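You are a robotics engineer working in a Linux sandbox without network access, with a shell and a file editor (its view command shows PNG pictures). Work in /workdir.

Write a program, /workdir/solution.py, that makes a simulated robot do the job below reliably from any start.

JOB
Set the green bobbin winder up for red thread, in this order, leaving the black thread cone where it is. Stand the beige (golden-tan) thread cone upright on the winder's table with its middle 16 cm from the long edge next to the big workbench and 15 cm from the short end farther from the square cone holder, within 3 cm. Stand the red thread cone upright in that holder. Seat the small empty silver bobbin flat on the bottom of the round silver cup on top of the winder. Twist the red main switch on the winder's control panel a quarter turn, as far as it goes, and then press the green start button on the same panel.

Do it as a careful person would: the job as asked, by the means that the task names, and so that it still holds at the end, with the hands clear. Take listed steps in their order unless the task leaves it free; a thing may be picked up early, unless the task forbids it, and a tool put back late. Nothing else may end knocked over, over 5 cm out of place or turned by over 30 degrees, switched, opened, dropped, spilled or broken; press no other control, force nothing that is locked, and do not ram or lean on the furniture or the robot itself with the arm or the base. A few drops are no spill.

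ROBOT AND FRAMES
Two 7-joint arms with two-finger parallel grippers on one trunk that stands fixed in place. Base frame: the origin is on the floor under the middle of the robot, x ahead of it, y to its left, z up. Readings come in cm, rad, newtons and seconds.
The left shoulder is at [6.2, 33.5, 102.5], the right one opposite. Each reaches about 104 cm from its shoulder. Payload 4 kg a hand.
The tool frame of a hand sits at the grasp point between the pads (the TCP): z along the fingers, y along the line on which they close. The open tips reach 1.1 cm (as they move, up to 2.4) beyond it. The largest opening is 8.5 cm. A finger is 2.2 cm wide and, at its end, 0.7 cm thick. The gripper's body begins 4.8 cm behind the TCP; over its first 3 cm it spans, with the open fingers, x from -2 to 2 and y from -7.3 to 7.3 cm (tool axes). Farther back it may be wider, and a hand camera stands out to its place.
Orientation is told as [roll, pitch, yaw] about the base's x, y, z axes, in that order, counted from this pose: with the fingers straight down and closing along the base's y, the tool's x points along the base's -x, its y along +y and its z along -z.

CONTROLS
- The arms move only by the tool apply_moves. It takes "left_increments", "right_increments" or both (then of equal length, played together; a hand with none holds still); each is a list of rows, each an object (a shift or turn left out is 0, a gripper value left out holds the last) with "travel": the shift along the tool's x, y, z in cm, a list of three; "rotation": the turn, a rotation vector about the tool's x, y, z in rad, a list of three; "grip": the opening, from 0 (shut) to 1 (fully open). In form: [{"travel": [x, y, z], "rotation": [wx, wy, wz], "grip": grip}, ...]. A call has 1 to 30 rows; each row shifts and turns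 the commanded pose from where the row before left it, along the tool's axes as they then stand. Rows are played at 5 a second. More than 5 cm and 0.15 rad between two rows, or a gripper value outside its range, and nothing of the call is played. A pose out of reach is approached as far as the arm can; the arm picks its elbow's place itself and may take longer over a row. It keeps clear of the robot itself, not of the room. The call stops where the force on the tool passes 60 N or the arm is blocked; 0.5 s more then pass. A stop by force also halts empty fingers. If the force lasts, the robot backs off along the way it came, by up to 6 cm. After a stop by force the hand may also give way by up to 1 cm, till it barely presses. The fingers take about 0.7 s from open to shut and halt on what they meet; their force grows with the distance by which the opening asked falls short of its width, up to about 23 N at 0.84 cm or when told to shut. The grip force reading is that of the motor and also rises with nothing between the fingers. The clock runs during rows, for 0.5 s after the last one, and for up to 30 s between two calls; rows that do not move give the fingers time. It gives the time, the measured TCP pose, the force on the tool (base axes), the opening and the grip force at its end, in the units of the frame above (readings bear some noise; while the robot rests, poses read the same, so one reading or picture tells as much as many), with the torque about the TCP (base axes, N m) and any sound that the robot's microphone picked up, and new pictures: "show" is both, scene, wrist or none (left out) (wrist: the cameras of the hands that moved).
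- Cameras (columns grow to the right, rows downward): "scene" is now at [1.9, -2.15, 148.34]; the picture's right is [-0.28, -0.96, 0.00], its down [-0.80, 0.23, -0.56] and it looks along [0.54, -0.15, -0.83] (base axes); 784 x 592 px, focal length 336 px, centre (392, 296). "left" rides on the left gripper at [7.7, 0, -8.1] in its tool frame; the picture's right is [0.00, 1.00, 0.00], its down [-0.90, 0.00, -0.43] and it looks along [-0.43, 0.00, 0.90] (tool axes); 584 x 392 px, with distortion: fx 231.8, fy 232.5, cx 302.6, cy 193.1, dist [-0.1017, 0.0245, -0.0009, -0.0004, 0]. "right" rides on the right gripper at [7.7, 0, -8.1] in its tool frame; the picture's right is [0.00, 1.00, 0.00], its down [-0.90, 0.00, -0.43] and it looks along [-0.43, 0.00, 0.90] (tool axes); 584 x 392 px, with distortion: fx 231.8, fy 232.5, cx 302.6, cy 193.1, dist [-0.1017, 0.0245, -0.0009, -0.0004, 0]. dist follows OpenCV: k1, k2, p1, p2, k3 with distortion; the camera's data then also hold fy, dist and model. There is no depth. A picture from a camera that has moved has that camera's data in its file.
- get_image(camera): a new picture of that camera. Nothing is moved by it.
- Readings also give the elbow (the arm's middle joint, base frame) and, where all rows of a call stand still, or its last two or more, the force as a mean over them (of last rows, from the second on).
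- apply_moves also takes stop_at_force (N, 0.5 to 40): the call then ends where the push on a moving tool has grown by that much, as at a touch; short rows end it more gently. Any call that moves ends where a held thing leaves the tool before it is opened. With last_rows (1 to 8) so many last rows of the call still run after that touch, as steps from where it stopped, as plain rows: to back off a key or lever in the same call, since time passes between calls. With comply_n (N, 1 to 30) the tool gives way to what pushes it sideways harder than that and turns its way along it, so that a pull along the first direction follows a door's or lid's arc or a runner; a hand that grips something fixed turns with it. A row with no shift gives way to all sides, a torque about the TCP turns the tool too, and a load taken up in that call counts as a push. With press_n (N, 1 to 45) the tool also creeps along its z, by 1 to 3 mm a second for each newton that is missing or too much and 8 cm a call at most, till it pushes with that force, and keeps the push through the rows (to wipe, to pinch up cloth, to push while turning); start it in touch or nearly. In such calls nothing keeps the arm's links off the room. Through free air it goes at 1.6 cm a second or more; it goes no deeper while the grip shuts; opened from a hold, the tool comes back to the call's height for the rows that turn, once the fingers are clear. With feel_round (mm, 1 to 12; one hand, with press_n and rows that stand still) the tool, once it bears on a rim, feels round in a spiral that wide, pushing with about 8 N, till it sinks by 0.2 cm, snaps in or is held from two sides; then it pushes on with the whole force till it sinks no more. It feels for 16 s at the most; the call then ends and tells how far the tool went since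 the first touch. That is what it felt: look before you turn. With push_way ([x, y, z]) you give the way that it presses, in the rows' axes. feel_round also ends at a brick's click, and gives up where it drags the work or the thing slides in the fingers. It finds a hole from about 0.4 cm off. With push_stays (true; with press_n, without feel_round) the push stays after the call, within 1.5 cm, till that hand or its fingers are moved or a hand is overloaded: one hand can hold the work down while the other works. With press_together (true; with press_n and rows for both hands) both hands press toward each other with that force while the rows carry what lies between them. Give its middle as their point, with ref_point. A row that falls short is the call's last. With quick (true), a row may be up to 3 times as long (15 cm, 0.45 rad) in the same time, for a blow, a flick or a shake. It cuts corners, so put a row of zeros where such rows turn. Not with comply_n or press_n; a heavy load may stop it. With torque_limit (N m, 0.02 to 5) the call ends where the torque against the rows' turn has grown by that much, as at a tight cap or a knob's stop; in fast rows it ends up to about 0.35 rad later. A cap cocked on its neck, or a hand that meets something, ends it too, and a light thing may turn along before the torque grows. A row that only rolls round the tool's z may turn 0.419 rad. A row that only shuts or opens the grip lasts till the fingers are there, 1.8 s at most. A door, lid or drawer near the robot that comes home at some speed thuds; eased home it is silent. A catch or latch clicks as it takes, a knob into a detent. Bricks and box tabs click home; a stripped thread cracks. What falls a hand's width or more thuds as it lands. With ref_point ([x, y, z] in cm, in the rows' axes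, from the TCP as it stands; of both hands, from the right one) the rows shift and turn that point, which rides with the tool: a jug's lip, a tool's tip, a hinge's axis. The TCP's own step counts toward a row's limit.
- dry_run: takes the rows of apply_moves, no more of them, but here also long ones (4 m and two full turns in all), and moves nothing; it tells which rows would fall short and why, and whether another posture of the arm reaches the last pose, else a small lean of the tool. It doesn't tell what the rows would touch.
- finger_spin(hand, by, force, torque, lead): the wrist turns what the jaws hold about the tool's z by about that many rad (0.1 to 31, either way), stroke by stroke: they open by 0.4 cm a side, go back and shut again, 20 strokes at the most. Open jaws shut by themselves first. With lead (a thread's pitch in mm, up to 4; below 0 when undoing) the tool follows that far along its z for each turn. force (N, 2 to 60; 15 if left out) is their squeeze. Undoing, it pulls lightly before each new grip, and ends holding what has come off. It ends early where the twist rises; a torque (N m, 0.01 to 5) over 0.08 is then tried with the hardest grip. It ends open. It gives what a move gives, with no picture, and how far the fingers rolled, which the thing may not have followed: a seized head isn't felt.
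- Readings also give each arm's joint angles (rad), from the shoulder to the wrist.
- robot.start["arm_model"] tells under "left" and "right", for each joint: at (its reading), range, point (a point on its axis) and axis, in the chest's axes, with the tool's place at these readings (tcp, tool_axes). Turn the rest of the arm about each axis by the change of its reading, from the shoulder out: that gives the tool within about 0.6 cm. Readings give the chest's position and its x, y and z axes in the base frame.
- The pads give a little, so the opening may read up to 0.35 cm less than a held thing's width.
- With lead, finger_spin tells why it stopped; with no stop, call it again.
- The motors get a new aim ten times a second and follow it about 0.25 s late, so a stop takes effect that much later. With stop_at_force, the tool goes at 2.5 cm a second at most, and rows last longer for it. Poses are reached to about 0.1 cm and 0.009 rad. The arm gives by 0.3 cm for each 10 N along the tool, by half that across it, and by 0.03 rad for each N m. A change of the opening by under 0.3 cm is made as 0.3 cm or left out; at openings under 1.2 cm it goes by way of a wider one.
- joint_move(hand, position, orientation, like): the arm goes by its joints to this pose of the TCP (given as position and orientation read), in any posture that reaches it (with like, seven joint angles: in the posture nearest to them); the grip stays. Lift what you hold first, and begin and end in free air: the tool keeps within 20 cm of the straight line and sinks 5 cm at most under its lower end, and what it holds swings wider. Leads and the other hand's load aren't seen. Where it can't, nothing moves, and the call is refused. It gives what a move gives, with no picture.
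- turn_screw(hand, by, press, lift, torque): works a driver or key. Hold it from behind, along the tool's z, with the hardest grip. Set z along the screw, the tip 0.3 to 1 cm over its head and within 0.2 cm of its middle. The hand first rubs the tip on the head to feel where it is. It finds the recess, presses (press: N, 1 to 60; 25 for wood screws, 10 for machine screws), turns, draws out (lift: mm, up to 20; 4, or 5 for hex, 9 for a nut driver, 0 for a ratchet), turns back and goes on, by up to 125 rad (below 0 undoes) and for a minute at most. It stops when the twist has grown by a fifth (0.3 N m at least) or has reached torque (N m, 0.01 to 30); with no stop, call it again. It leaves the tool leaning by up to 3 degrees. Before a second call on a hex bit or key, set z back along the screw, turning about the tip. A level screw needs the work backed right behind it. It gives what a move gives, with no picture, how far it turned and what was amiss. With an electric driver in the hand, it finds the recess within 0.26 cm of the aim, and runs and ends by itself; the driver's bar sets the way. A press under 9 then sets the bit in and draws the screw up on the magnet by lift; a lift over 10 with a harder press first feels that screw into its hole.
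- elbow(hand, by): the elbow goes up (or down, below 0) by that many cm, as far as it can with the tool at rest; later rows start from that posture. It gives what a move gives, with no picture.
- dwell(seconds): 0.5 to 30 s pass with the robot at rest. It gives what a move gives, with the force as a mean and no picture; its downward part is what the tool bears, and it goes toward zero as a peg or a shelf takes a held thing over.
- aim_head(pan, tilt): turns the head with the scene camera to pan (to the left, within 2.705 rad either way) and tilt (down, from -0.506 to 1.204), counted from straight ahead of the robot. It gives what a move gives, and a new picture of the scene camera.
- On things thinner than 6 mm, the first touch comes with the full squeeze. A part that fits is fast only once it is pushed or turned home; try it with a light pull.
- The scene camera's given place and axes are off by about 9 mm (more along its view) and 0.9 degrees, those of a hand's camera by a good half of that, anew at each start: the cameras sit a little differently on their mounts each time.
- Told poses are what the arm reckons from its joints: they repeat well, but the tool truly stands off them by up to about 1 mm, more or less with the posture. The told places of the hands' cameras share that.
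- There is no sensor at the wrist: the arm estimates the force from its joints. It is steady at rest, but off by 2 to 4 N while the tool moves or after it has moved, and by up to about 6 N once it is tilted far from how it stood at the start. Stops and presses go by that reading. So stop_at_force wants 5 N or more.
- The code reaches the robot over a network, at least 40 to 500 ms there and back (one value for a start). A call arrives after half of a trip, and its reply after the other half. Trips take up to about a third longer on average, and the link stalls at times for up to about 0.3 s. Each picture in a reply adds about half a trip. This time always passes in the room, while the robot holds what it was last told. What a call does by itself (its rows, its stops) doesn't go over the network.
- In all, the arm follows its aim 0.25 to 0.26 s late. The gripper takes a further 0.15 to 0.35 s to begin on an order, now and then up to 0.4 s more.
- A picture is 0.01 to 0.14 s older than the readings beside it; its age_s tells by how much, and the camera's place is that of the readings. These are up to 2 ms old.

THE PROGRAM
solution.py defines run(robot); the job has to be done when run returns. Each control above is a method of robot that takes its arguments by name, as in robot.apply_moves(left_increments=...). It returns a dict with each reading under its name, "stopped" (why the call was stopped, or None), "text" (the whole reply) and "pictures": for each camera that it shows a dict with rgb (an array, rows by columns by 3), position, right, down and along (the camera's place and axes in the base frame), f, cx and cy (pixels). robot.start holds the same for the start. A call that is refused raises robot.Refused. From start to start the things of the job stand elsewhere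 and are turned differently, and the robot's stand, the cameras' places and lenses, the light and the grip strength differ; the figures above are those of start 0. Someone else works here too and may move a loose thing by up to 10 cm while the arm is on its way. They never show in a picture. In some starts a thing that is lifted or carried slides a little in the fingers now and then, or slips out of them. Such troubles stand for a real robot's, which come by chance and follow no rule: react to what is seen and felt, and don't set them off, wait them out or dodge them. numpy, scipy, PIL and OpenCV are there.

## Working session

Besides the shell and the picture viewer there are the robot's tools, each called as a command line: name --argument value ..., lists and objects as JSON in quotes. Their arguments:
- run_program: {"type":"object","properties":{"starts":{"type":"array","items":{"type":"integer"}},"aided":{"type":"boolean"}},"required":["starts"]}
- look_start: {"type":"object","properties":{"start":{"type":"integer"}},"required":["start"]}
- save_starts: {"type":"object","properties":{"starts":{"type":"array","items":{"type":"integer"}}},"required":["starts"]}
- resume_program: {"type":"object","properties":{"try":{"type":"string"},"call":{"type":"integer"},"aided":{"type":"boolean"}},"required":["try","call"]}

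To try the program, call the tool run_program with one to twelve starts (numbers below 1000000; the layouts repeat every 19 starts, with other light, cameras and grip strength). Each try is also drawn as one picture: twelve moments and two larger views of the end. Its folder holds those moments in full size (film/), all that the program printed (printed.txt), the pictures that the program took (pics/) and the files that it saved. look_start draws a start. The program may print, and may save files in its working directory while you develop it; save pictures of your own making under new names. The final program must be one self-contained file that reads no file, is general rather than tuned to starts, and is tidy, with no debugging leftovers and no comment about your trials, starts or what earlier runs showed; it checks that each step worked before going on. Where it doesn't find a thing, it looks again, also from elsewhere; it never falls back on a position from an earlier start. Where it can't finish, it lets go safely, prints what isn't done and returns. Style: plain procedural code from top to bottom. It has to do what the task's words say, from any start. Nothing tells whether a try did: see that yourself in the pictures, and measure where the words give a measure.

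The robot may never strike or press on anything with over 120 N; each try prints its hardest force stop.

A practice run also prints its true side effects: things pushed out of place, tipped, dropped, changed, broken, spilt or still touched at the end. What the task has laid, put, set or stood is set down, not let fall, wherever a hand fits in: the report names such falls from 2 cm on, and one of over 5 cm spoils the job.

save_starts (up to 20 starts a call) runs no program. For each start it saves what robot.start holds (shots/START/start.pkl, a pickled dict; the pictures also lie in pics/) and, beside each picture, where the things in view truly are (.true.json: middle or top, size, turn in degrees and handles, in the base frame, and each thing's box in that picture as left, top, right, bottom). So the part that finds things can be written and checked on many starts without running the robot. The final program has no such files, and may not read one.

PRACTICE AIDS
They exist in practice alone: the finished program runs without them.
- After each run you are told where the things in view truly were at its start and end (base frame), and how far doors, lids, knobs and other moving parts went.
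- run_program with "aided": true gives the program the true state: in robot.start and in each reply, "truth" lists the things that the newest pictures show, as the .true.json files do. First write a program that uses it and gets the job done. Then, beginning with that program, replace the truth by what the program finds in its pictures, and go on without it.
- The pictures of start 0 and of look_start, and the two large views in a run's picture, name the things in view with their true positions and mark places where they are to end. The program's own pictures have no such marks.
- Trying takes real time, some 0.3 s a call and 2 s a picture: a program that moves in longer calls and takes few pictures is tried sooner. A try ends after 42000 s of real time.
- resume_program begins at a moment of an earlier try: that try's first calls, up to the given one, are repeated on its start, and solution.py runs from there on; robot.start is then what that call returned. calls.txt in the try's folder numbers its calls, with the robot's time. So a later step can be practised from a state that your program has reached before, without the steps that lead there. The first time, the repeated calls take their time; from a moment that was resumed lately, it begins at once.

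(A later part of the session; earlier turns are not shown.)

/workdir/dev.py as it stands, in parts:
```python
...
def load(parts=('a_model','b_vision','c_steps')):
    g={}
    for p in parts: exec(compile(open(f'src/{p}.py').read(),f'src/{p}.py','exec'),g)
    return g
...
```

```bash
cd /workdir; cat src/a_model.py
```

```text
"""Set the bobbin winder up for red thread.

Lengths are in cm, angles in rad, and poses are 4 x 4 matrices. The table frame has its origin in the middle of the
table's top, x from the holder's end to the far end, y toward the workbench and z up. The dict `job` holds the robot,
its newest readings and all that has been seen so far.
"""
import itertools

import cv2
import numpy as np
from scipy.optimize import least_squares
from scipy.spatial.transform import Rotation

# The build of the winder and its table, in the table frame.
TABLE_HEIGHT = 78.0
TABLE_HALF = np.array([40.0, 22.0])
BEIGE_PLACE = np.array([TABLE_HALF[0] - 15.0, TABLE_HALF[1] - 16.0, 0.0])
HOLDER = np.array([-30.05, 6.0, 0.5])
CUP = np.array([5.0, -2.9, 3.6])
# The panel frame: origin on the switch's axis, x to the right, y up the panel, z out of it.
PANEL = np.array([[1, 0, 0, -16.7], [0, 0.5, -0.866025, -6.95], [0, 0.866025, 0.5, 8.5], [0, 0, 0, 1]])
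BUTTON = np.array([9.45, 0.5, 1.2])
SWITCH_OFF, SWITCH_ON = np.pi / 4, -np.pi / 4

# Loose things as stacks of (radius, bottom, top) along their own z.
CONE_SHAPE = [(3.5, 0.0, 3.0), (3.2, 3.0, 7.0), (2.85, 7.0, 10.8), (1.0, 10.8, 12.8)]
SHAPES = {"beige": CONE_SHAPE, "red": CONE_SHAPE, "black": CONE_SHAPE, "bobbin": [(1.25, 0.0, 1.4)]}
TITLES = {"beige": "beige cone", "red": "red cone", "black": "black cone", "bobbin": "bobbin"}

FULL_OPENING = 8.5
FINGERS_DOWN = np.diag([-1.0, 1.0, -1.0])
HAND_CAMERA = np.array([[0, -0.9028, -0.4301, 7.7], [1, 0, 0, 0], [0, -0.4301, 0.9028, -8.1], [0, 0, 0, 1]])
LEAST_GAP = 0.25


# ---------------------------------------------------------------- poses

def shift(x=0.0, y=0.0, z=0.0):
    pose = np.eye(4)
    pose[:3, 3] = x, y, z
    return pose


def turn(x=0.0, y=0.0, z=0.0):
    pose = np.eye(4)
    pose[:3, :3] = Rotation.from_rotvec([x, y, z]).as_matrix()
    return pose


def unit(v):
    return v / np.maximum(np.linalg.norm(v, axis=-1, keepdims=True), 1e-9)


def carry_points(pose, points):
    return np.asarray(points, float) @ pose[:3, :3].T + pose[:3, 3]


def pointing(yaw, tilt):
    """The tool leaning by tilt from straight down toward the heading yaw, with its camera on the upper side."""
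    return turn(z=yaw) @ turn(y=-tilt) @ turn(x=np.pi)


def turn_between(a, b):
    """The rotation vectors, in base axes, that take the poses a to the poses b."""
    relative = b[..., :3, :3] @ np.swapaxes(a[..., :3, :3], -1, -2)
    return Rotation.from_matrix(relative.reshape(-1, 3, 3)).as_rotvec().reshape(relative.shape[:-1])


def line_of_poses(a, b, step, step_turn):
    """Even steps from the poses a (left out) to the poses b."""
    way, spin = b[..., :3, 3] - a[..., :3, 3], turn_between(a, b)
    count = max(np.linalg.norm(way, axis=-1).max() / step, np.linalg.norm(spin, axis=-1).max() / step_turn, 1)
    poses = []
    for part in np.linspace(0, 1, int(np.ceil(count)) + 1)[1:]:
        pose = np.array(np.broadcast_arrays(a, b)[0])
        pose[..., :3, :3] = Rotation.from_rotvec(spin * part).as_matrix() @ a[..., :3, :3]
        pose[..., :3, 3] += way * part
        poses.append(pose)
    return poses


# ---------------------------------------------------------------- the arms

def forward(arm, q):
    """For rows of joint angles: points on the joints' axes, those axes, and the tool's poses."""
    frame = np.broadcast_to(np.eye(4), (len(q), 4, 4))
    points, axes = [], []
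    for axis, point, twist, angle in zip(arm["axis"], arm["point"], arm["twist"], (q - arm["at"]).T):
        points.append(frame[:, :3, :3] @ point + frame[:, :3, 3])
        axes.append(frame[:, :3, :3] @ axis)
        angle = angle[:, None, None]
        frame = frame @ (np.eye(4) + np.sin(angle) * twist + (1 - np.cos(angle)) * (twist @ twist))
    return np.stack(points, 1), np.stack(axes, 1), frame @ arm["tool"]


def read_arm(start, hand):
    model = start["arm_model"][hand]
    chest = shift(*start["chest position"])
    chest[:3, :3] = np.transpose(start["chest axes"])
    tool = shift(*model["tcp"])
    tool[:3, :3] = Rotation.from_matrix(np.transpose(model["tool_axes"])).as_matrix()
    arm = {"axis": unit(np.array(model["axis"]) @ chest[:3, :3].T), "point": carry_points(chest, model["point"]),
           "at": np.array(model["at"]), "range": np.array(model["range"]), "tool": chest @ tool,
           "twist": np.zeros((7, 4, 4))}
    for twist, axis, point in zip(arm["twist"], arm["axis"], arm["point"]):
        twist[:3, :3] = np.cross(np.eye(3), axis)
        twist[:3, 3] = np.cross(point, axis)
    points, axes, tool = (part[0] for part in forward(arm, np.zeros((1, 7))))
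    arm["sign"] = np.sign(axes[np.arange(7), [2, 1, 2, 1, 2, 1, 2]])
    arm["shoulder"] = np.array([*points[0, :2], points[1, 2]])
    arm["lengths"] = np.diff([points[1, 2], points[3, 2], points[5, 2], tool[2, 3]])
    arm["straight"] = tool[:3, :3]
    return arm


def settle(arm, q, poses, rounds=3):
    """Bring the tool to the poses by the least joint motion, as the arm itself does. Also tells where that worked."""
    for done in range(rounds + 1):
        points, axes, tool = forward(arm, q)
        miss = np.concatenate([(poses[..., :3, 3] - tool[:, :3, 3]) / 100, turn_between(tool, poses)], 1)
        if done == rounds:
            return q, np.abs(miss).max(1) < 0.002
        rates = np.concatenate([np.cross(axes, tool[:, None, :3, 3] - points) / 100, axes], 2)
        push = np.linalg.solve(np.swapaxes(rates, 1, 2) @ rates + 2e-5 * np.eye(6), miss[..., None])
        q = q + np.clip((rates @ push)[..., 0], -0.5, 0.5)


def ball_joint_angles(frames, flip):
    """The turns about z, y and z that give the frames; flip (1 or -1) picks one of the two ways."""
    return [np.arctan2(flip * frames[:, 1, 2], flip * frames[:, 0, 2]),
            flip * np.arccos(np.clip(frames[:, 2, 2], -1, 1)),
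            np.arctan2(flip * frames[:, 2, 1], -flip * frames[:, 2, 0])]


def postures(arm, poses, swings=(-1.05, -0.7, -0.35, 0.0, 0.35, 0.7, 1.05)):
    """Joint angles that reach the poses with the elbow swung from upright by each swing, and the pose each is for."""
    upper, fore, hand = arm["lengths"]
    lines = poses[:, :3, 3] - hand * poses[:, :3, 2] - arm["shoulder"]
    spans = np.linalg.norm(lines, axis=1)
    near = np.flatnonzero((spans < upper + fore - 0.1) & (spans > abs(upper - fore) + 5))
    cases = np.array(list(itertools.product(near, swings, (1, -1)))).reshape(-1, 3)
    which, swing, flip = cases[:, 0].astype(int), cases[:, 1:2], cases[:, 2]
    if not len(which):
        return np.zeros((0, 7)), which
    span, along = spans[which, None], unit(lines[which])
    side = unit(np.cross(along, [0, 0, 1]))
    reach = (span ** 2 + upper ** 2 - fore ** 2) / (2 * span)
    out = np.cos(swing) * np.cross(side, along) + np.sin(swing) * side
    elbow = reach * along + np.sqrt(upper ** 2 - reach ** 2) * out
    first, second = unit(elbow), unit(lines[which] - elbow)
    hinge = unit(np.cross(first, second))
    wrist = np.stack([np.cross(hinge, second), hinge, second], 1) @ poses[which, :3, :3] @ arm["straight"].T
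    q = np.stack(ball_joint_angles(np.stack([np.cross(hinge, first), hinge, first], 2), np.ones(len(which)))
                 + [np.arccos(np.clip((first * second).sum(1), -1, 1))] + ball_joint_angles(wrist, flip), 1)
    q, reached = settle(arm, q * arm["sign"], poses[which], 4)
    q = (q + np.pi) % (2 * np.pi) - np.pi
    good = reached & (joint_room(arm, q) > 0.12)
    return q[good], which[good]


def joint_room(arm, q):
    return np.minimum(q - arm["range"][:, 0], arm["range"][:, 1] - q).min(-1)


def tip_reach(width):
    """How far the fingertips stand beyond the TCP at this opening."""
    return np.sqrt(32.66 - (width / 2 - 0.55) ** 2) - 3.255


def hand_balls(width):
    """The hand as balls (x, y, z, radius) in the tool frame; the first twelve are the pads."""
    tip, half = tip_reach(width), width / 2
    pads = [(x, s * (half + 0.35), tip - back, 0.45) for s in (-1, 1) for x in (-0.65, 0.65) for back in (0.45, 1.7, 3)]
    links = [(0, s * y, z, r) for s in (-1, 1) for y, z, r in
             [(half + 1.2, tip - 4.6, 1.4), (0.55 * half + 1.3, tip - 7, 2.0), (4.7 + 0.25 * half, tip - 7.4, 1.6),
              (4.7, -9, 1.9)]]
    body = [(0, 0, -8.7, 3.9), (0, 0, -12.5, 4.3), (0, 0, -17, 4.8), (0, 0, -22, 5.2), (0, 0, -26.5, 5.5),
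            (8.4, 0, -9.6, 3.2), (5.5, 0, -12.5, 2.8), (6, -2.8, -17, 3.2), (6, 2.8, -17, 3.2)]
    return np.array(pads + links + body)


def arm_balls(arm, q, width):
    """The middles and radii of the balls that enclose hand and arm, for rows of joint angles."""
    points, _, tool = forward(arm, q)
    balls = hand_balls(width)
    hand = balls[:, :3] @ np.swapaxes(tool[:, :3, :3], 1, 2) + tool[:, None, :3, 3]
    upper = points[:, [1]] + np.array([0.45, 0.63, 0.82, 1.0])[:, None] * (points[:, [3]] - points[:, [1]])
    fore = points[:, [3]] + np.array([0.25, 0.5, 0.75, 1.0])[:, None] * (points[:, [5]] - points[:, [3]])
    return np.concatenate([hand, upper, fore], 1), np.r_[balls[:, 3], 6.0, 6.0, 6.5, 7.5, 6.0, 5.5, 5.5, 6.5]


# ---------------------------------------------------------------- what is in the way

def box(frame, low, high):
    low, high = np.array(low, float), np.array(high, float)
    return np.linalg.inv(frame @ shift(*(low + high) / 2)), (high - low) / 2, 0.0, False


def drum(frame, radius, bottom, top):
    return np.linalg.inv(frame @ shift(z=(bottom + top) / 2)), np.array([radius, 0, (top - bottom) / 2]), 0.0, True


def rod(a, b, radius):
    a, b = np.array(a, float), np.array(b, float)
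    frame = shift(*(a + b) / 2)
    frame[:3, :3] = Rotation.align_vectors([unit(b - a + 1e-6)], [[0, 0, 1]])[0].as_matrix()
    return np.linalg.inv(frame), np.array([0, 0, np.linalg.norm(b - a) / 2]), radius, False


def distance_to(solids, points):
    """The distance from each point to the nearest solid, below zero inside one."""
    flat = np.asarray(points, np.float32).reshape(-1, 3).T
    nearest = np.full(flat.shape[1], 99.0, np.float32)
    for inverse, half, rounding, is_drum in solids:
        local = np.float32(inverse[:3, :3]) @ flat + np.float32(inverse[:3, 3:])
        if is_drum:
            local[0], local[1] = np.hypot(local[0], local[1]), 0
        over = np.abs(local) - np.float32(half)[:, None]
        outside = np.sqrt((np.maximum(over, 0) ** 2).sum(0))
        nearest = np.minimum(nearest, outside + np.minimum(over.max(0), 0) - rounding)
    return nearest.reshape(np.shape(points)[:-1])


def winder_solids(table):
    panel, motor = table @ PANEL, table @ shift(0, 8, 8.5) @ turn(y=np.pi / 2)
    return [box(table, (-22, -6.9, 0), (11.7, 13.2, 3)), box(table, (-11.3, 4.4, 12), (-4.6, 11.4, 17)),
            box(table, (-21.9, -5, 3), (-2.3, -1.5, 10)), box(panel, (-5.2, -4.8, -2.7), (14.4, 4.9, 0)),
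            drum(panel, 2.1, 0, 3.5), drum(panel @ shift(*BUTTON[:2]), 1.75, 0, BUTTON[2]),
            drum(motor, 5.5, -15.7, 1.5), drum(motor, 2.6, 1.5, 3.9)]


def room_solids(table):
    """The space to keep out of around the table: the workbench with its bags, the heel nailer, the stands beyond."""
    nailer = table @ shift(-47, -71, 0) @ turn(z=0.49)
    return [box(table, (-39, 35, -78), (250, 140, 13)), box(table, (-26, 40, 0), (36, 100, 33)),
            box(nailer, (-32, -30, -78), (19, 31, 21)), drum(nailer, 9, 21, 72),
            box(nailer, (-70, -22, 68), (24, 20, 120)), box(nailer, (-60, -18, -78), (-30, 18, 70)),
            box(nailer, (-32, 15, 26), (-14, 46, 64)), box(table, (75, -150, -78), (200, 35, 90))]


def thing_solids(job, without=()):
    return [drum(pose, *part) for name, pose in job["things"].items() if name not in without for part in SHAPES[name]]


def arm_solids(job, hand):
    points, _, tool = (part[0] for part in forward(job["arms"][hand], joints(job, hand)[None]))
    return [rod(points[1], points[3], 7.5), rod(points[3], points[5], 7.0),
            rod(points[5], carry_points(tool, (0, 0, -14)), 6.5), box(tool, (-4, -7.5, -20), (11.5, 7.5, 2.5))]


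def obstacles(job, hand, without=()):
    """All that this arm has to keep clear of, apart from the table's top."""
    table = job["table"]
    trunk = [box(np.eye(4), (-14, -52, 80), (16, 52, 89.6)), rod((-3, 0, 90), (-3, 0, 140), 5),
             rod((-2, -6, 150), (-2, 6, 150), 10)]
    trunk += [rod(arm["point"][0], arm["shoulder"], 6.5) for arm in job["arms"].values()]
    idle = [solid for other in job["arms"] if other != hand for solid in arm_solids(job, other)]
    holder = box(table @ shift(*HOLDER[:2]), (-6, -6, 0), (6, 6, 1.5))
    return winder_solids(table) + [holder] + room_solids(table) + thing_solids(job, without) + trunk + idle


def posture_cost(job, hand, q, width, solids):
    """For rows of joint angles: a cost that grows near obstacles and joint limits, and the narrowest gap."""
    arm = job["arms"][hand]
    middles, radii = arm_balls(arm, q, width)
    gaps = distance_to(solids, middles)
    top = [box(job["table"], (*-TABLE_HALF, -78), (*TABLE_HALF, 0))]
    gaps[:, 12:] = np.minimum(gaps[:, 12:], distance_to(top, middles[:, 12:]))
    gaps -= radii
    room = joint_room(arm, q)
    cost = (4 * np.exp(-np.maximum(gaps, 0) / np.clip(0.4 + 0.25 * radii, 0, 2))).sum(1) ** 0.7
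    cost += 6 * np.exp(-np.maximum(room, 0) / 0.12)
    return cost, np.where(room > 0.1, gaps.min(1), -1)


def follow(job, hand, q, corners, width, solids, load=None, cost=None):
    """Work out straight tool moves through the corners from rows of joint angles, with load as balls in the tool frame.

    Gives the joint angles at the end and the highest cost so far, which is infinite where the move can't be made.
    """
    arm = job["arms"][hand]
    q, cost = q.copy(), np.zeros(len(q)) if cost is None else cost.copy()
    alive = np.flatnonzero(np.isfinite(cost))
    for before, corner in zip([forward(arm, q)[2]] + corners, corners):
        before, corner = (np.broadcast_to(pose, (len(q), 4, 4)) for pose in (before, corner))
        for poses in line_of_poses(before, corner, 3.0, 0.2) if len(alive) else []:
            moved, reached = settle(arm, q[alive], poses[alive], 2)
            here, gap = posture_cost(job, hand, moved, width, solids)
            if load is not None:
                middles = load[alive, :, :3] @ np.swapaxes(poses[alive, :3, :3], 1, 2) + poses[alive, None, :3, 3]
                gap = np.minimum(gap, (distance_to(solids, middles) - load[alive, :, 3]).min(1))
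            good = reached & (gap > LEAST_GAP) & (np.abs(moved - q[alive]).max(1) < 0.5)
            q[alive], cost[alive] = moved, np.where(good, np.maximum(cost[alive], here), np.inf)
            alive = alive[good]
            if not len(alive):
                break
    return q, cost


# ---------------------------------------------------------------- moving

def joints(job, hand):
    return np.array(job["now"][hand + "_joint angles"], float)


def tool_pose(reading, hand):
    pose = shift(*reading[hand + "_position"])
    pose[:3, :3] = Rotation.from_euler("xyz", reading[hand + "_orientation"]).as_matrix() @ FINGERS_DOWN
    return pose


def opening(job):
    return job["now"][job["hand"] + "_width"]


def go_straight(job, pose, step=2.5, step_turn=0.1, **options):
    """Move the working hand straight to the pose. Gives why it stopped short, or None."""
    hand = job["hand"]
    poses = [job["aim"][hand]] + line_of_poses(job["aim"][hand], pose, step, step_turn)
    steps = [np.linalg.inv(a) @ b for a, b in zip(poses, poses[1:])]
    rows = [{"travel": s[:3, 3].tolist(), "rotation": turn_between(np.eye(4), s).tolist()} for s in steps]
    for first in range(0, len(rows), 30):
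        job["now"] = job["robot"].apply_moves(**{hand + "_increments": rows[first:first + 30]}, **options)
        if job["now"]["stopped"]:
            break
    reached = tool_pose(job["now"], hand)
    why = job["now"]["stopped"]
    if not why and np.linalg.norm(reached[:3, 3] - pose[:3, 3]) > 1.0:
        why = "fell short"
    job["aim"][hand] = reached if why else pose
    return why


def set_opening(job, width):
    rows = [{"grip": float(np.clip(width / FULL_OPENING, 0, 1))}, {}]
    job["now"] = job["robot"].apply_moves(**{job["hand"] + "_increments": rows})
    if job["now"]["stopped"]:
        job["aim"][job["hand"]] = tool_pose(job["now"], job["hand"])
    return opening(job)


def joint_route(job, hand, goal):
    """Joint angles to pass through on a free way to the goal, or None."""
    arm, start, solids = job["arms"][hand], joints(job, hand), obstacles(job, hand)
    width = job["now"][hand + "_width"]

    def gap_along(a, b):
        q = a + np.linspace(0, 1, int(np.abs(b - a).max() / 0.04) + 2)[:, None] * (b - a)
        lowest = forward(arm, q)[2][:, 2, 3].min() - TABLE_HEIGHT - 2.5
        return min(posture_cost(job, hand, q, width, solids)[1].min(), lowest)

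    def raised(q):
        for height in (8, 16, 26):
            high, reached = settle(arm, q[None], shift(z=height) @ forward(arm, q[None])[2], 8)
            if reached[0]:
                yield high[0]

    at_ends = min(gap_along(start, start), gap_along(goal, goal))
    scatter = np.random.default_rng(0).normal(size=(400, 7)) * np.linspace(0.1, 0.9, 400)[:, None]
    scatter += start + np.resize([0.15, 0.5, 0.85], (400, 1)) * (goal - start)
    scatter = scatter[posture_cost(job, hand, scatter, width, solids)[1] > 3]
    stops = [start, goal, *raised(start), *raised(goal), *scatter[:80]]
    for wanted in (min(2.5, at_ends - 0.3), min(1.2, at_ends - 0.6)):
        if gap_along(start, goal) > wanted:
            return [start, goal]
        outward = [q for q in stops if gap_along(start, q) > wanted]
        inward = [q for q in stops if gap_along(q, goal) > wanted]
        routes = [[start, a, b, goal] for a in outward for b in inward]
        routes.sort(key=lambda route: np.linalg.norm(np.diff(route, axis=0), axis=1).sum())
        for route in routes[:120]:
            if gap_along(route[1], route[2]) > wanted:
                return route
    return None


def go_by_joints(job, hand, route):
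    """Run a joint route in pieces short enough for the tool to stay near a straight line."""
    arm = job["arms"][hand]
    pieces = [(a, b) for a, b in zip(route, route[1:]) if np.abs(b - a).max() > 0.003]
    while pieces:
        a, b = pieces.pop(0)
        first, middle, pose = forward(arm, np.array([a, (a + b) / 2, b]))[2]
        bulge = np.linalg.norm(middle[:3, 3] - (first[:3, 3] + pose[:3, 3]) / 2)
        if bulge > 4.0 or np.abs(b - a).max() > 1.6:
            pieces[:0] = [(a, (a + b) / 2), ((a + b) / 2, b)]
            continue
        angles = Rotation.from_matrix(pose[:3, :3] @ FINGERS_DOWN).as_euler("xyz")
        try:
            job["now"] = job["robot"].joint_move(hand=hand, position=pose[:3, 3].tolist(), orientation=angles.tolist(),
                                                 like=b.tolist())
        except job["robot"].Refused:
            return False
        if job["now"]["stopped"] or np.abs(joints(job, hand) - b).max() > 0.25:
            job["aim"][hand] = tool_pose(job["now"], hand)
            return False
        job["aim"][hand] = pose
    return True


def go_to_best(job, hand, q, cost):
    """Take the arm to the cheapest of these postures that has a free way to it. Gives its index, or None."""
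    cost = cost + 0.5 * np.abs(q - joints(job, hand)).max(1)
    for index in np.argsort(cost)[:6]:
        route = joint_route(job, hand, q[index]) if np.isfinite(cost[index]) else None
        if route is not None and go_by_joints(job, hand, route):
            return index
    return None


def park(job, hand):
    """Take an arm that isn't needed out of the space over the table."""
    arm = job["arms"][hand]
    poses = np.array([shift(*arm["shoulder"][:2], height) @ turn(z=bearing) @ shift(reach) @ pointing(yaw, 0)
                      for bearing in np.radians(np.arange(-75, 76, 15)) for reach in (34, 44) for height in (112, 122)
                      for yaw in (-2.4, 0.0, 2.4)])
    q = np.vstack([postures(arm, poses, (-0.3, 0.0, 0.3))[0], joints(job, hand)])
    cost, gap = posture_cost(job, hand, q, FULL_OPENING, obstacles(job, hand))
    space = [box(job["table"], (-38, -22, 0), (40, 22, 80))]
    crowding = np.maximum(0, 22 - distance_to(space, arm_balls(arm, q, FULL_OPENING)[0]).min(1))
    if crowding[-1] > crowding[gap > 3].min(initial=99) + 3:
        go_to_best(job, hand, q, np.where(gap > 3, cost + 0.5 * crowding, np.inf))
```

```bash
cd /workdir; cat src/c_steps.py src/b_truth.py src/z_dev.py; cat dev.py t2.py tf.py geo.py
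```

```text
# ---------------------------------------------------------------- planning a pick and a carry

YAWS = np.radians(np.arange(0, 360, 15))


def grip_widths(name):
    """The opening on the way to the thing, and about the one that holds it."""
    return (4.6, 2.5) if name == "bobbin" else (FULL_OPENING, 5.8)


def grasps_on(name):
    """Tool poses in the thing's own frame, and a cost for each."""
    grasps, costs = [], []
    for tilt in np.radians([0, 10, 20, 30, 42] if name == "bobbin" else [35, 45, 55, 63, 71]):
        for yaw in YAWS:
            if name == "bobbin":
                height = 0.2 + 1.1 * np.sin(tilt) + 0.8 * np.cos(tilt)
                for short in (0.0, 0.4):
                    grasps.append(turn(z=yaw) @ shift(-short, 0, height) @ pointing(0, tilt)
                                  @ shift(z=0.8 - tip_reach(2.5)))
                    costs.append(4 * tilt ** 2 + 4 * short)
            else:
                grasps.append(shift(z=7.8) @ pointing(yaw, tilt))
                costs.append(4 * (tilt - 0.9) ** 2)
    return np.array(grasps), np.array(costs)


def stand_off(name, poses):
    """Where the hand waits before it closes in on a thing, and where it goes after letting go."""
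    return poses @ shift(z=-11) if name == "bobbin" else shift(z=7) @ poses @ shift(z=-6)


def lifted(name, poses):
    return poses @ shift(z=-4) if name == "bobbin" else shift(z=3) @ poses


def load_balls(name, hold):
    """Balls around the held thing, with room to spare, in the tool frame."""
    if name == "bobbin":
        return np.array([[*carry_points(hold, (0, 0, 0.7)), 2.5]])
    ring = [(2.4 * np.cos(a), 2.4 * np.sin(a), 1) for a in YAWS[::3]]
    return np.c_[carry_points(hold, ring + [(0, 0, 4), (0, 0, 9.5)]), [2.4] * 8 + [4.8, 4.3]]


def plan_carry(job, name, q, holds, costs, spot):
    """From postures with the thing just lifted, the cheapest way to stand it on the spot, or None.

    Gives the cost, the posture's index, and the tool poses to pass through, of which the last sets the thing down.
    """
    hand, arm = job["hand"], job["arms"][job["hand"]]
    wide, width = grip_widths(name)
    solids = obstacles(job, hand, [name])
    placed = solids + [drum(shift(*spot), *part) for part in SHAPES[name]]
    source = np.repeat(np.arange(len(q)), len(YAWS))
    starts = forward(arm, q)[2][source]
    ends = np.array([shift(*spot) @ turn(z=yaw) @ np.linalg.inv(hold) for hold in holds for yaw in YAWS])
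    end_q, which = postures(arm, ends, (-0.6, 0.0, 0.6))
    cost, gap = posture_cost(job, hand, end_q, wide, solids)
    guess = np.full(len(ends), np.inf)
    np.minimum.at(guess, which, np.where(gap > LEAST_GAP, cost, np.inf))
    spin = np.linalg.norm(turn_between(starts, ends), axis=1)
    guess += costs[source] + 0.6 * spin
    best = (np.inf, None, None)
    for rank in range(0, 600, 150):
        chosen = np.argsort(guess)[rank:rank + 150]
        chosen = chosen[np.isfinite(guess[chosen])]
        for height in (7.0, 15.0, 20.0) if len(chosen) else ():
            start, end = starts[chosen], ends[chosen]
            up, over = start.copy(), end.copy()
            up[:, 2, 3] = over[:, 2, 3] = end[:, 2, 3] - spot[2] + TABLE_HEIGHT + height
            load = np.array([load_balls(name, holds[k]) for k in source[chosen]])
            at, total = follow(job, hand, q[source[chosen]], [up], width, solids)
            for corner, gape, near, held in [(over, width, solids, load), (end, width, solids, None),
                                             (stand_off(name, end), wide, placed, None)]:
                at, total = follow(job, hand, at, [corner], gape, near, held, total)
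            total += costs[source[chosen]] + 0.6 * spin[chosen] + 0.15 * height
            k = total.argmin()
            if total[k] < best[0]:
                best = (total[k], source[chosen[k]], [up[k], over[k], end[k]])
        if best[1] is not None:
            return best
    return None


def plan_pick(job, name, spot):
    """The posture at the stand-off and the grasp, in the thing's frame, from which it can be stood on the spot."""
    hand, arm = job["hand"], job["arms"][job["hand"]]
    wide, width = grip_widths(name)
    grasps, liking = grasps_on(name)
    poses = job["things"][name] @ grasps
    q, which = postures(arm, stand_off(name, poses))
    at, cost = follow(job, hand, q, [poses[which]], wide, obstacles(job, hand))
    at, cost = follow(job, hand, at, [lifted(name, poses[which])], width, obstacles(job, hand, [name]), None, cost)
    cost += liking[which] + 0.5 * np.abs(q - joints(job, hand)).max(1)
    order = np.argsort(cost)[:np.isfinite(cost).sum()]
    keep = np.concatenate([order[which[order] == k][:2] for k in range(len(grasps))])
    if not len(keep):
        return None
    plan = plan_carry(job, name, at[keep], np.linalg.inv(grasps[which[keep]]), cost[keep], spot)
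    return plan and (plan[0], q[keep[plan[1]]], grasps[which[keep[plan[1]]]])


def facing_panel(job, x, y, depth, roll):
    """The tool square on to the panel, its shut fingertips depth above the point (x, y) of it."""
    return job["table"] @ PANEL @ shift(x, y, depth + tip_reach(0.6)) @ turn(z=roll + np.pi / 2) @ turn(x=np.pi)


def plan_panel(job, corners, width):
    """Postures at the first of these poses, and what it costs to go on through the others."""
    hand = job["hand"]
    q = postures(job["arms"][hand], corners[0][None], np.linspace(-1.2, 1.2, 13))[0]
    if not len(q):
        return q, np.zeros(0)
    solids = room_solids(job["table"]) + thing_solids(job) + obstacles(job, hand)[-9:]
    return q, follow(job, hand, q, corners[1:], width, solids)[1]


# ---------------------------------------------------------------- the steps

def flat_gap(a, b):
    return np.hypot(*(a[:2] - b[:2]))


def back_off(job, pose):
    """Draw the hand back to the pose, going on once more if a touch stops it."""
    return not go_straight(job, pose, 2.0) or not go_straight(job, pose, 1.0)


def pick_up(job, name, spot):
    """Take the thing in the hand. Gives its pose in the tool frame, or None with the hand empty and clear."""
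    hand = job["hand"]
    wide, width = grip_widths(name)
    plan = plan_pick(job, name, spot)
    if plan is None:
        return None
    _, q, grasp = plan
    if abs(opening(job) - wide) > 0.4:
        set_opening(job, wide)
    if go_to_best(job, hand, q[None], np.zeros(1)) is None:
        return None
    planned = job["things"][name]
    if not refresh(job, name) or flat_gap(job["things"][name][:3, 3], planned[:3, 3]) > 1.5:
        return None
    pose = job["things"][name] @ grasp
    away = stand_off(name, pose)
    near = line_of_poses(away, pose, 0.5, 1)[-7]
    if go_straight(job, away) or go_straight(job, near):
        back_off(job, away)
        return None
    planned = job["things"][name]
    if not refresh(job, name) or flat_gap(job["things"][name][:3, 3], planned[:3, 3]) > 0.8:
        back_off(job, away)
        return None
    pose = job["things"][name] @ grasp
    if go_straight(job, pose, 0.4, stop_at_force=9) or abs(set_opening(job, 0) - width) > 0.25 * width:
        set_opening(job, wide)
        back_off(job, away)
        return None
    go_straight(job, lifted(name, pose), 1.0)
    return np.linalg.inv(grasp)


def set_down(job, name, spot, hold):
    """Carry the held thing to the spot, stand it there and take the hand away."""
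    hand = job["hand"]
    wide, width = grip_widths(name)
    hold = held_pose(job, name, hold)
    plan = plan_carry(job, name, joints(job, hand)[None], hold[None], np.zeros(1), spot)
    if plan is None:
        raise RuntimeError("no carry")
    up, over, end = plan[2]
    for pose in (up, over):
        why = go_straight(job, pose)
        if why:
            print("   DROP", name, why[:50], np.linalg.inv(job["table"])[:3] @ tool_pose(job["now"], hand)[:, 3])
            job["now"] = job["robot"].dwell(seconds=1)
            return False
    go_straight(job, shift(z=3) @ end)
    hold = held_pose(job, name, hold)
    why = go_straight(job, shift(z=-1) @ end, 0.2, stop_at_force=6)
    set_opening(job, wide)
    job["things"][name] = shift(*spot)
    back_off(job, stand_off(name, end))
    return True


def move_thing(job, name, place):
    for _ in range(6):
        spot = carry_points(job["table"], place)
        if name == "beige":
            away = spot - job["things"]["red"][:3, 3]
            spot += unit(away) * np.clip(13 - np.linalg.norm(away), 0, 1.2)
        hold = pick_up(job, name, spot)
        if hold is not None:
            set_down(job, name, spot, hold)
        if not refresh(job, name):
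            survey(job)
        if name in job.get("tipped", ()):
            survey(job)
            return False
        if flat_gap(job["things"][name][:3, 3], spot) < 1.2:
            return True
    return False


def twist_switch(job):
    hand = job["hand"]
    corners = [facing_panel(job, 0, 0, depth, roll) for depth, roll in
               [(10, SWITCH_OFF), (1.7, SWITCH_OFF), (1.7, SWITCH_ON), (10, SWITCH_ON)]]
    set_opening(job, 3.6)
    if go_to_best(job, hand, *plan_panel(job, corners, 3.6)) is None:
        return False
    look(job)
    go_straight(job, facing_panel(job, 0, 0, 4.5, SWITCH_OFF))
    look(job)
    go_straight(job, facing_panel(job, 0, 0, 1.7, SWITCH_OFF), 0.4, stop_at_force=9)
    set_opening(job, 0)
    bar = opening(job)
    lags = np.radians(np.arange(46))
    turned = []
    for angle in np.radians([40, 75, *range(87, 140, 6)]):
        go_straight(job, facing_panel(job, 0, 0, 1.7, SWITCH_OFF - angle), step_turn=0.08)
        turned.append(angle - np.interp(opening(job), bar / np.cos(lags) + 2.2 * np.tan(lags), lags))
        print("   knob", np.degrees([angle, turned[-1]]).round(1), [t['now'] for t in job['now']['truth'] if 'switch' in t['name']], opening(job))
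        if len(turned) > 3 and turned[-1] - turned[-3] < 0.07:
            break
    set_opening(job, 3.6)
    back_off(job, facing_panel(job, 0, 0, 10, SWITCH_ON))
    look(job)
    return True


def press_button(job):
    hand = job["hand"]
    corners = [facing_panel(job, *BUTTON[:2], BUTTON[2] + depth, 0) for depth in (8, -0.5)]
    set_opening(job, 0)
    if go_to_best(job, hand, *plan_panel(job, corners, 0.1)) is None:
        return False
    look(job)
    go_straight(job, facing_panel(job, *BUTTON[:2], BUTTON[2] + 1.0, 0))
    for k in range(1, 12):
        go_straight(job, facing_panel(job, *BUTTON[:2], BUTTON[2] + 0.6 - 0.15 * k, 0))
        if np.linalg.norm(job["now"][hand + "_wrist_force"]) > 30 or "click" in job["now"].get("heard", ""):
            print("   click", k, job["now"][hand + "_wrist_force"])
            break
    back_off(job, corners[0])
    look(job)
    look(job)
    return True


def run(robot):
    job = {"robot": robot, "now": robot.start, "things": {}, "hand": "right",
           "arms": {hand: read_arm(robot.start, hand) for hand in ("left", "right")},
           "aim": {hand: tool_pose(robot.start, hand) for hand in ("left", "right")}}
    find_table(job)
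    park(job, "left")
    survey(job)
    for name, place in (("beige", BEIGE_PLACE), ("red", HOLDER), ("bobbin", CUP)):
        if not move_thing(job, name, place):
            print("FAILED", name)
            return
    twist_switch(job)
    press_button(job)

def view_from(job, eye, target):
    """Put the hand's camera near eye, looking at target (both in the table frame)."""
    poses, costs = [], []
    for swing, rise, roll in itertools.product((-0.5, -0.25, 0, 0.25, 0.5), (-0.2, 0, 0.2), (-0.7, 0, 0.7)):
        line = np.subtract(target, eye)
        yaw, tilt = np.arctan2(line[1], line[0]) + swing, np.arctan2(np.hypot(*line[:2]), -line[2]) + rise
        camera = shift(*target) @ pointing(yaw, tilt) @ turn(z=np.pi / 2 + roll) @ shift(z=-np.linalg.norm(line))
        poses.append(job["table"] @ camera @ turn(x=-0.12) @ np.linalg.inv(HAND_CAMERA))
        costs.append(4 * abs(swing) + 8 * abs(rise) + 2 * abs(roll))
    hand = job["hand"]
    q, which = postures(job["arms"][hand], np.array(poses), (-0.7, -0.35, 0.0, 0.35, 0.7))
    cost, gap = posture_cost(job, hand, q, FULL_OPENING, obstacles(job, hand))
    return go_to_best(job, hand, q, np.where(gap > 3, cost + np.array(costs)[which], np.inf)) is not None

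def find_table(job):
    tr=job["now"]["truth"]
    g=lambda n:[np.array(t.get('centre',t.get('top'))) for t in tr if t['name']==n]
    cup=g('bobbin winder cup')[0]; beige=[p for p in g('thread cone') if p[2]>84.6][0]
    d=cup-beige; yaw=np.arctan2(d[1],d[0])-np.arctan2(-8.9,35.05)
    c=(cup+beige)/2-turn(z=yaw)[:3,:3]@np.array([-12.525,1.55,0])
    job['table']=shift(c[0],c[1],78)@turn(z=yaw)
    job['things']['black']=job['table']@shift(33,-11.9)
    job['things']['beige']=shift(*beige[:2],78.5)
    job['yaws']={}
    for t in tr:
        if t['name']=='bobbin': job['things']['bobbin']=shift(*t['centre'][:2],78)
        if t['name']=='thread cone' and t['centre'][2]<84.6 and flat_gap(np.array(t['centre']),job['things']['black'][:3,3])>2: job['things']['red']=shift(*t['centre'][:2],78)
def look(job):
    return job['robot'].get_image(camera=job['hand'])['truth']
def refresh(job,name):
    tr=look(job)
    c=[t for t in tr if t['name']==('bobbin' if name=='bobbin' else 'thread cone')]
    c=[t for t in c if all(flat_gap(np.array(t['centre']),P[:3,3])>2 for n,P in job['things'].items() if n!=name and n!='bobbin' and name!='bobbin')]
    if not c: return False
    t=min(c,key=lambda t:flat_gap(np.array(t['centre']),job['things'][name][:3,3]))
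    if t['tilt']>5 or flat_gap(np.array(t['centre']),job['things'][name][:3,3])>.7: print('   seen',name,carry_points(np.linalg.inv(job['table']),t['centre']).round(1),t['tilt'],'was',carry_points(np.linalg.inv(job['table']),job['things'][name][:3,3]).round(1),job['robot'].n())
    if 20<t['tilt']<160: job['tipped']=[name]
    job['things'][name]=shift(*t['centre'][:2],t['foot_top_z'][0])
    return True
def held_pose(job,name,hold):
    tr=look(job); P=tool_pose(job['now'],job['hand'])@hold
    c=[t for t in tr if t['name']==('bobbin' if name=='bobbin' else 'thread cone')]
    if c:
        t=min(c,key=lambda t:flat_gap(np.array(t['centre']),P[:3,3]))
        d=t['centre']-carry_points(P,(0,0,.7 if name=='bobbin' else 6.4))
        if abs(d).max()>.25 or t['tilt']>1: print('   held',name,d.round(2),t['tilt'],job['robot'].n())
    return hold
def survey(job):
    for eye,target in [((-22,-26,32),(-10,-3,4)),((4,-26,32),(-6,-3,4)),((-2,-10,44),(12,-3,0))]:
        if view_from(job,eye,target):
            for n in ('red','beige','bobbin')[:1]: look(job)
        else: print('no view',eye)

import pickle as _pickle, time as _time
_run=run
class _Spy:
    def __init__(s,r): s.r=r; s.start=r.start; s.Refused=r.Refused; s.log=[('start',{},r.start)]; s.f=open('spy.txt','w')
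    def n(s): return '#%d'%(len(s.log)-1)
    def __getattr__(s,n):
        def call(**k):
            try: o=getattr(s.r,n)(**k)
            except s.r.Refused as e:
                print(len(s.log),n,'REFUSED',e); raise
            s.log.append((n,k,o))
            h='left' if 'left_increments' in k or k.get('hand')=='left' or k.get('camera')=='left' else 'right'
            ex={a:b for a,b in o.items() if not a.startswith(('left','right','chest','head','text','pictures','truth','time_s','stop'))}
            rows=k.get(h+'_increments')
            if n=='get_image': print('#%d image'%(len(s.log)-1),k,file=s.f)
            else: print(f"#{len(s.log)-1} {n} {h[0]}{len(rows) if rows else ''} t{o.get('time_s')} {o.get(h+'_position')} F{o.get(h+'_wrist_force')} T{o.get(h+'_wrist_torque')} w{o.get(h+'_width')} g{o.get(h+'_finger_force')}",(o.get('stopped') or '')[:110],ex or '',file=s.f,flush=True)
            return o
        return call
def run(robot):
    spy=_Spy(robot); t=_time.process_time()
    try: _run(spy)
    finally:
        _pickle.dump(spy.log,open('log.pkl','wb')); print('cpu',round(_time.process_time()-t))
import pickle,numpy as np,tf,sys,time
def load(parts=('a_model','b_vision','c_steps')):
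    g={}
    for p in parts: exec(compile(open(f'src/{p}.py').read(),f'src/{p}.py','exec'),g)
    return g
def true_job(g,i):
    s=pickle.load(open(f'shots/{i}/start.pkl','rb'));c,yaw,R=tf.frame(i%19)
    T=g['shift'](*c,78)@g['turn'](z=yaw)
    job=dict(now=dict(s),arms={h:g['read_arm'](s,h) for h in('left','right')},table=T,things={},hand='right',aim={h:g['tool_pose'](s,h) for h in('left','right')})
    job['things']['black']=T@g['shift'](33,-11.9)
    for (n,p),t in tf.things(i%19).items():
        if n=='bobbin': job['things']['bobbin']=g['shift'](p[0],p[1],78)
        if n=='thread cone':
            if p[2]>84.6: job['things']['beige']=g['shift'](p[0],p[1],78.5)
            elif np.linalg.norm(job['things']['black'][:2,3]-p[:2])>2: job['things']['red']=g['shift'](p[0],p[1],78)
    return job
from dev import *
g=load(['a_model','c_steps']);globals().update(g)
def fake_go(job,hand,route):
    job['now'][hand+'_joint angles']=route[-1].tolist(); job['routes']=job.get('routes',[])+[len(route)]; return True
g['go_by_joints']=fake_go
def desc(P,T):
    z=T[:3,:3].T@P[:3,2];return f"yaw{np.degrees(np.arctan2(z[1],z[0])):.0f}/t{np.degrees(np.arccos(-z[2])):.0f}"
for i in map(int,sys.argv[1:]):
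    job=true_job(g,i);T=job['table'];park(job,'left');o=f"{i} park {forward(job['arms']['left'],joints(job,'left')[None])[2][0,:3,3].round()}"
    for name,spot in (('beige',BEIGE_PLACE),('red',HOLDER),('bobbin',CUP)):
        spot=carry_points(T,spot);t=time.time()
        p=plan_pick(job,name,spot)
        if p is None: o+=f' | {name} NONE'
        else:
            r=joint_route(job,'right',p[1]);fake_go(job,'right',[p[1]])
            o+=f" | {name} {p[0]:.1f} {desc(job['things'][name]@p[2],T)} r{r and len(r)} {time.time()-t:.1f}s"
        job['things'][name]=shift(*spot)
    q,c=plan_panel(job,[facing_panel(job,0,0,10,SWITCH_OFF),facing_panel(job,0,0,1.7,SWITCH_OFF),facing_panel(job,0,0,1.7,SWITCH_ON),facing_panel(job,0,0,10,SWITCH_ON)],3)
    print(o,'| sw',c.min().round(1),np.isfinite(c).sum(),flush=True)
import json,pickle,numpy as np
def things(i):
    th={}
    for c in ['scene','left','right']:
        for t in json.load(open(f'shots/{i}/pics/000_{c}.true.json'))['things']:
            p=t.get('centre',t.get('top'))
            th[(t['name'],tuple(p))]=t
    return th
def frame(i):
    th=things(i)
    g=lambda n:[np.array(p) for (m,p) in th if m==n]
    cup=g('bobbin winder cup')[0]; beige=[p for p in g('thread cone') if p[2]>84.6][0]
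    d=cup-beige; yaw=np.arctan2(d[1],d[0])-np.arctan2(-8.9,35.05)
    R=np.array([[np.cos(yaw),-np.sin(yaw)],[np.sin(yaw),np.cos(yaw)]])
    c=(cup[:2]+beige[:2])/2-R@np.array([-12.525,1.55])
    return c,yaw,R
if __name__=='__main__':
  for i in range(19):
    c,yaw,R=frame(i); th=things(i)
    s=f'{i:2d} c={c.round(1)} yaw={np.degrees(yaw):.1f} robot={(R.T@-c).round(0)} '
    for (n,p),t in sorted(th.items()):
        if n in('bagged pair','nail box','bobbin winder turning cup','bobbin winder drive wheel','bobbin winder cone holder'): continue
        s+=f' {n.split()[-1][:4]}{(R.T@(np.array(p[:2])-c)).round(1)}'
    print(s)
import json,cv2,numpy as np
from tf import frame
def load(path,start):
    d=json.load(open(path+'.json')); c,yaw,R2=frame(start)
    T=np.eye(3);T[:2,:2]=R2; o=np.array([*c,78.])
    C=T.T@np.column_stack([d['right'],d['down'],d['along']])
    K=np.array([[d['f'],0,d['cx']],[0,d.get('fy',d['f']),d['cy']],[0,0,1]])
    return dict(img=cv2.imread(path+'.png'),C=C,p=T.T@(np.array(d['position'])-o),K=K,D=np.array(d.get('dist',[0]*5),float))
def ray(c,uv):
    x=cv2.undistortPoints(np.array([[uv]],float),c['K'],c['D'])[0,0]; r=c['C']@[*x,1]; return r/np.linalg.norm(r)
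def proj(c,P):
    X=(np.atleast_2d(P)-c['p'])@c['C']
    return cv2.projectPoints(X,np.zeros(3),np.zeros(3),c['K'],c['D'])[0][:,0]
def tri(obs):
    A=np.zeros((3,3));b=np.zeros(3)
    for c,uv in obs:
        r=ray(c,uv);M=np.eye(3)-np.outer(r,r);A+=M;b+=M@c['p']
    X=np.linalg.solve(A,b)
    return X.round(1),[round(float(np.linalg.norm(proj(c,X)[0]-uv)),1) for c,uv in obs]
def onz(c,uv,z):
    r=ray(c,uv);return (c['p']+r*(z-c['p'][2])/r[2]).round(1)
```

```bash
cd /workdir; python3 - <<'E'
import cv2,numpy as np
ims=[cv2.imread(f'shots/{i}/pics/000_scene.png') for i in range(19)]
ims=[cv2.putText(cv2.resize(m,(490,370),interpolation=cv2.INTER_AREA),str(i),(5,25),0,.8,(0,0,255),2) for i,m in enumerate(ims)]
ims.append(np.zeros_like(ims[0]))
cv2.imwrite('v/sc.png',np.vstack([np.hstack(ims[r*4:r*4+4]) for r in range(5)]))
E
python3 tf.py; cat shots/0/pics/000_scene.json; python3 -c "
import pickle
s=pickle.load(open('/workdir/shots/0/start.pkl','rb'))
print(s.keys()); print({k:(v if k!='rgb' else v.shape) for k,v in s['pictures']['right'].items()});print({k:(v if k!='rgb' else v.shape) for k,v in s['pictures']['scene'].items()})"
```

```text
 0 c=[66.5 -1.4] yaw=6.3 robot=[-66.   9.]  bobb[-15.8 -17.3] cup[ 5.  -2.9] swit[-16.7  -8.4] butt[-7.3 -7.5] cone[-30.   6.] cone[19.  -9.9] tabl[-0.   0.1]
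 1 c=[ 62.7 -35.3] yaw=0.9 robot=[-62.  36.]  bobb[15.2  7.4] cup[ 5.  -2.9] swit[-16.7  -8.4] cone[-30.   6.] cone[20.2 -8.1]
 2 c=[ 64.1 -13. ] yaw=-0.7 robot=[-64.  12.]  bobb[12.3 -9.4] cup[ 5.  -2.9] swit[-16.7  -8.4] butt[-7.3 -7.5] cone[-30.   6.] cone[ 17.5 -18.5] tabl[0. 0.]
 3 c=[68.4 -5. ] yaw=-0.7 robot=[-68.   4.]  bobb[ -4.7 -12.6] cup[ 5.  -2.9] swit[-16.8  -8.5] butt[-7.3 -7.5] cone[-30.   6.] cone[ 23.8 -14. ] tabl[-0.1  0. ]
 4 c=[63.3 -3.5] yaw=5.0 robot=[-63.   9.]  bobb[ -9.2 -14.9] cup[ 5.  -2.9] swit[-16.7  -8.4] butt[-7.3 -7.5] cone[-30.1   6. ] cone[ 20.9 -18.4] tabl[-0.1  0.1]
 5 c=[63.4 -8.1] yaw=2.8 robot=[-63.  11.]  bobb[-13.8 -17.6] cup[ 5.  -2.9] swit[-16.7  -8.5] butt[-7.3 -7.5] cone[-30.1   6. ] cone[  8.6 -19.2] tabl[-0.   0.1]
 6 c=[ 65.6 -15.5] yaw=3.4 robot=[-65.  19.]  bobb[ 9.7 -8.3] cup[ 5.  -2.9] swit[-16.8  -8.4] butt[-7.3 -7.5] cone[-30.   6.] cone[23.1 -8. ] tabl[-0.   0.1]
 7 c=[ 62.4 -35.1] yaw=-131.2 robot=[ 15. -70.]  bobb[17.9  2.1] cup[ 5.  -2.9] swit[-16.8  -8.4] butt[-7.3 -7.5] cone[ 33.  -11.9] cone[ 22.7 -10.2] cone[-30.1   6. ] tabl[-0.   0.1]
 8 c=[ 72.9 -19.1] yaw=3.9 robot=[-71.  24.]  bobb[ -9.9 -13.9] cup[ 5.  -2.9] swit[-16.7  -8.4] butt[-7.3 -7.5] cone[-30.1   6. ] cone[ 15.2 -11.9]
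 9 c=[ 71.9 -13.1] yaw=-0.5 robot=[-72.  12.]  bobb[  9.4 -15. ] cup[ 5.  -2.9] swit[-16.6  -8.4] butt[-7.2 -7.5] cone[-30.1   6. ] cone[22.2 -4. ] tabl[-0.   0.2]
10 c=[64.1  2.3] yaw=3.6 robot=[-64.   2.]  bobb[ 8.6 -8.2] cup[ 5.  -2.9] swit[-16.7  -8.5] butt[-7.3 -7.5] cone[-30.   6.] cone[ 16.3 -16.1] tabl[-0.  0.]
11 c=[ 68.7 -13.7] yaw=1.6 robot=[-68.  16.]  bobb[ -6.4 -12.2] cup[ 5.  -2.9] swit[-16.7  -8.5] butt[-7.2 -7.6] cone[-30.1   6. ] cone[18.9 -8.9] tabl[-0.  0.]
12 c=[69.9 -0.3] yaw=5.5 robot=[-70.   7.]  bobb[ -7.4 -19. ] cup[ 5.  -2.9] swit[-16.8  -8.4] butt[-7.3 -7.5] cone[-30.   6.] cone[18.9 -7.2] tabl[-0.1  0.1]
13 c=[ 66.  -31.9] yaw=-1.7 robot=[-67.  30.]  bobb[  7.1 -10.2] cup[ 5.  -2.9] swit[-16.7  -8.4] butt[-7.3 -7.5] cone[-30.   6.] cone[ 17. -16.]
14 c=[ 64.2 -30.3] yaw=4.7 robot=[-62.  35.]  bobb[14.1  5.4] cup[ 5.  -2.9] swit[-16.8  -8.4] butt[-7.3 -7.5] cone[-30.   6.] cone[ 17.4 -17.7]
15 c=[ 69.8 -13. ] yaw=1.3 robot=[-69.  15.]  bobb[ -2.7 -14.8] cup[ 5.  -2.9] swit[-16.7  -8.5] butt[-7.3 -7.5] cone[-30.1   6. ] cone[  9.9 -17.4] tabl[-0.  0.]
16 c=[62.3 -9.7] yaw=-3.5 robot=[-63.   6.]  bobb[ -5.  -19.2] cup[ 5.  -2.9] swit[-16.7  -8.4] butt[-7.3 -7.5] cone[-30.   6.] cone[ 22.  -10.9] tabl[-0.   0.1]
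17 c=[ 71.5 -18.2] yaw=6.8 robot=[-69.  27.]  bobb[ -5.7 -13. ] cup[ 5.  -2.9] swit[-16.7  -8.4] butt[-7.4 -7.5] cone[-30.   6.] cone[23.2 -3.5]
18 c=[62.1 -1.3] yaw=2.1 robot=[-62.   4.]  bobb[-14.8 -12.5] cup[ 5.  -2.9] swit[-16.6  -8.4] butt[-7.3 -7.4] cone[-30.   6.] cone[21.6 -7.2] tabl[-0.   0.1]
{"position": [1.9, -2.15, 148.34], "right": [-0.2764, -0.9611, 0.0], "down": [-0.7983, 0.2296, -0.5568], "along": [0.5351, -0.1539, -0.8307], "f": 335.7, "cx": 392.0, "cy": 296.0, "age_s": 0.052}dict_keys(['stopped', 'text', 'time_s', 'left_position', 'left_orientation', 'left_wrist_force', 'left_wrist_torque', 'left_width', 'left_finger_force', 'left_joint angles', 'left_elbow', 'right_position', 'right_orientation', 'right_wrist_force', 'right_wrist_torque', 'right_width', 'right_finger_force', 'right_joint angles', 'right_elbow', 'chest position', 'chest axes', 'head pan, tilt', 'pictures', 'arm_model'])
{'position': array([ 30.3 , -25.92, 121.63]), 'right': array([0.0034, 1.    , 0.0018]), 'down': array([ 0.9028, -0.0038,  0.4301]), 'along': array([ 4.301e-01,  1.000e-04, -9.028e-01]), 'f': 231.8, 'cx': 302.6, 'cy': 193.1, 'fy': 232.5, 'dist': array([-0.1017,  0.0245, -0.0009, -0.0004,  0.    ]), 'model': 'radial', 'age_s': 0.055, 'rgb': (392, 584, 3)}
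{'position': array([  1.9 ,  -2.15, 148.34]), 'right': array([-0.2764, -0.9611,  0.    ]), 'down': array([-0.7983,  0.2296, -0.5568]), 'along': array([ 0.5351, -0.1539, -0.8307]), 'f': 335.7, 'cx': 392.0, 'cy': 296.0, 'age_s': 0.052, 'rgb': (592, 784, 3)}
```

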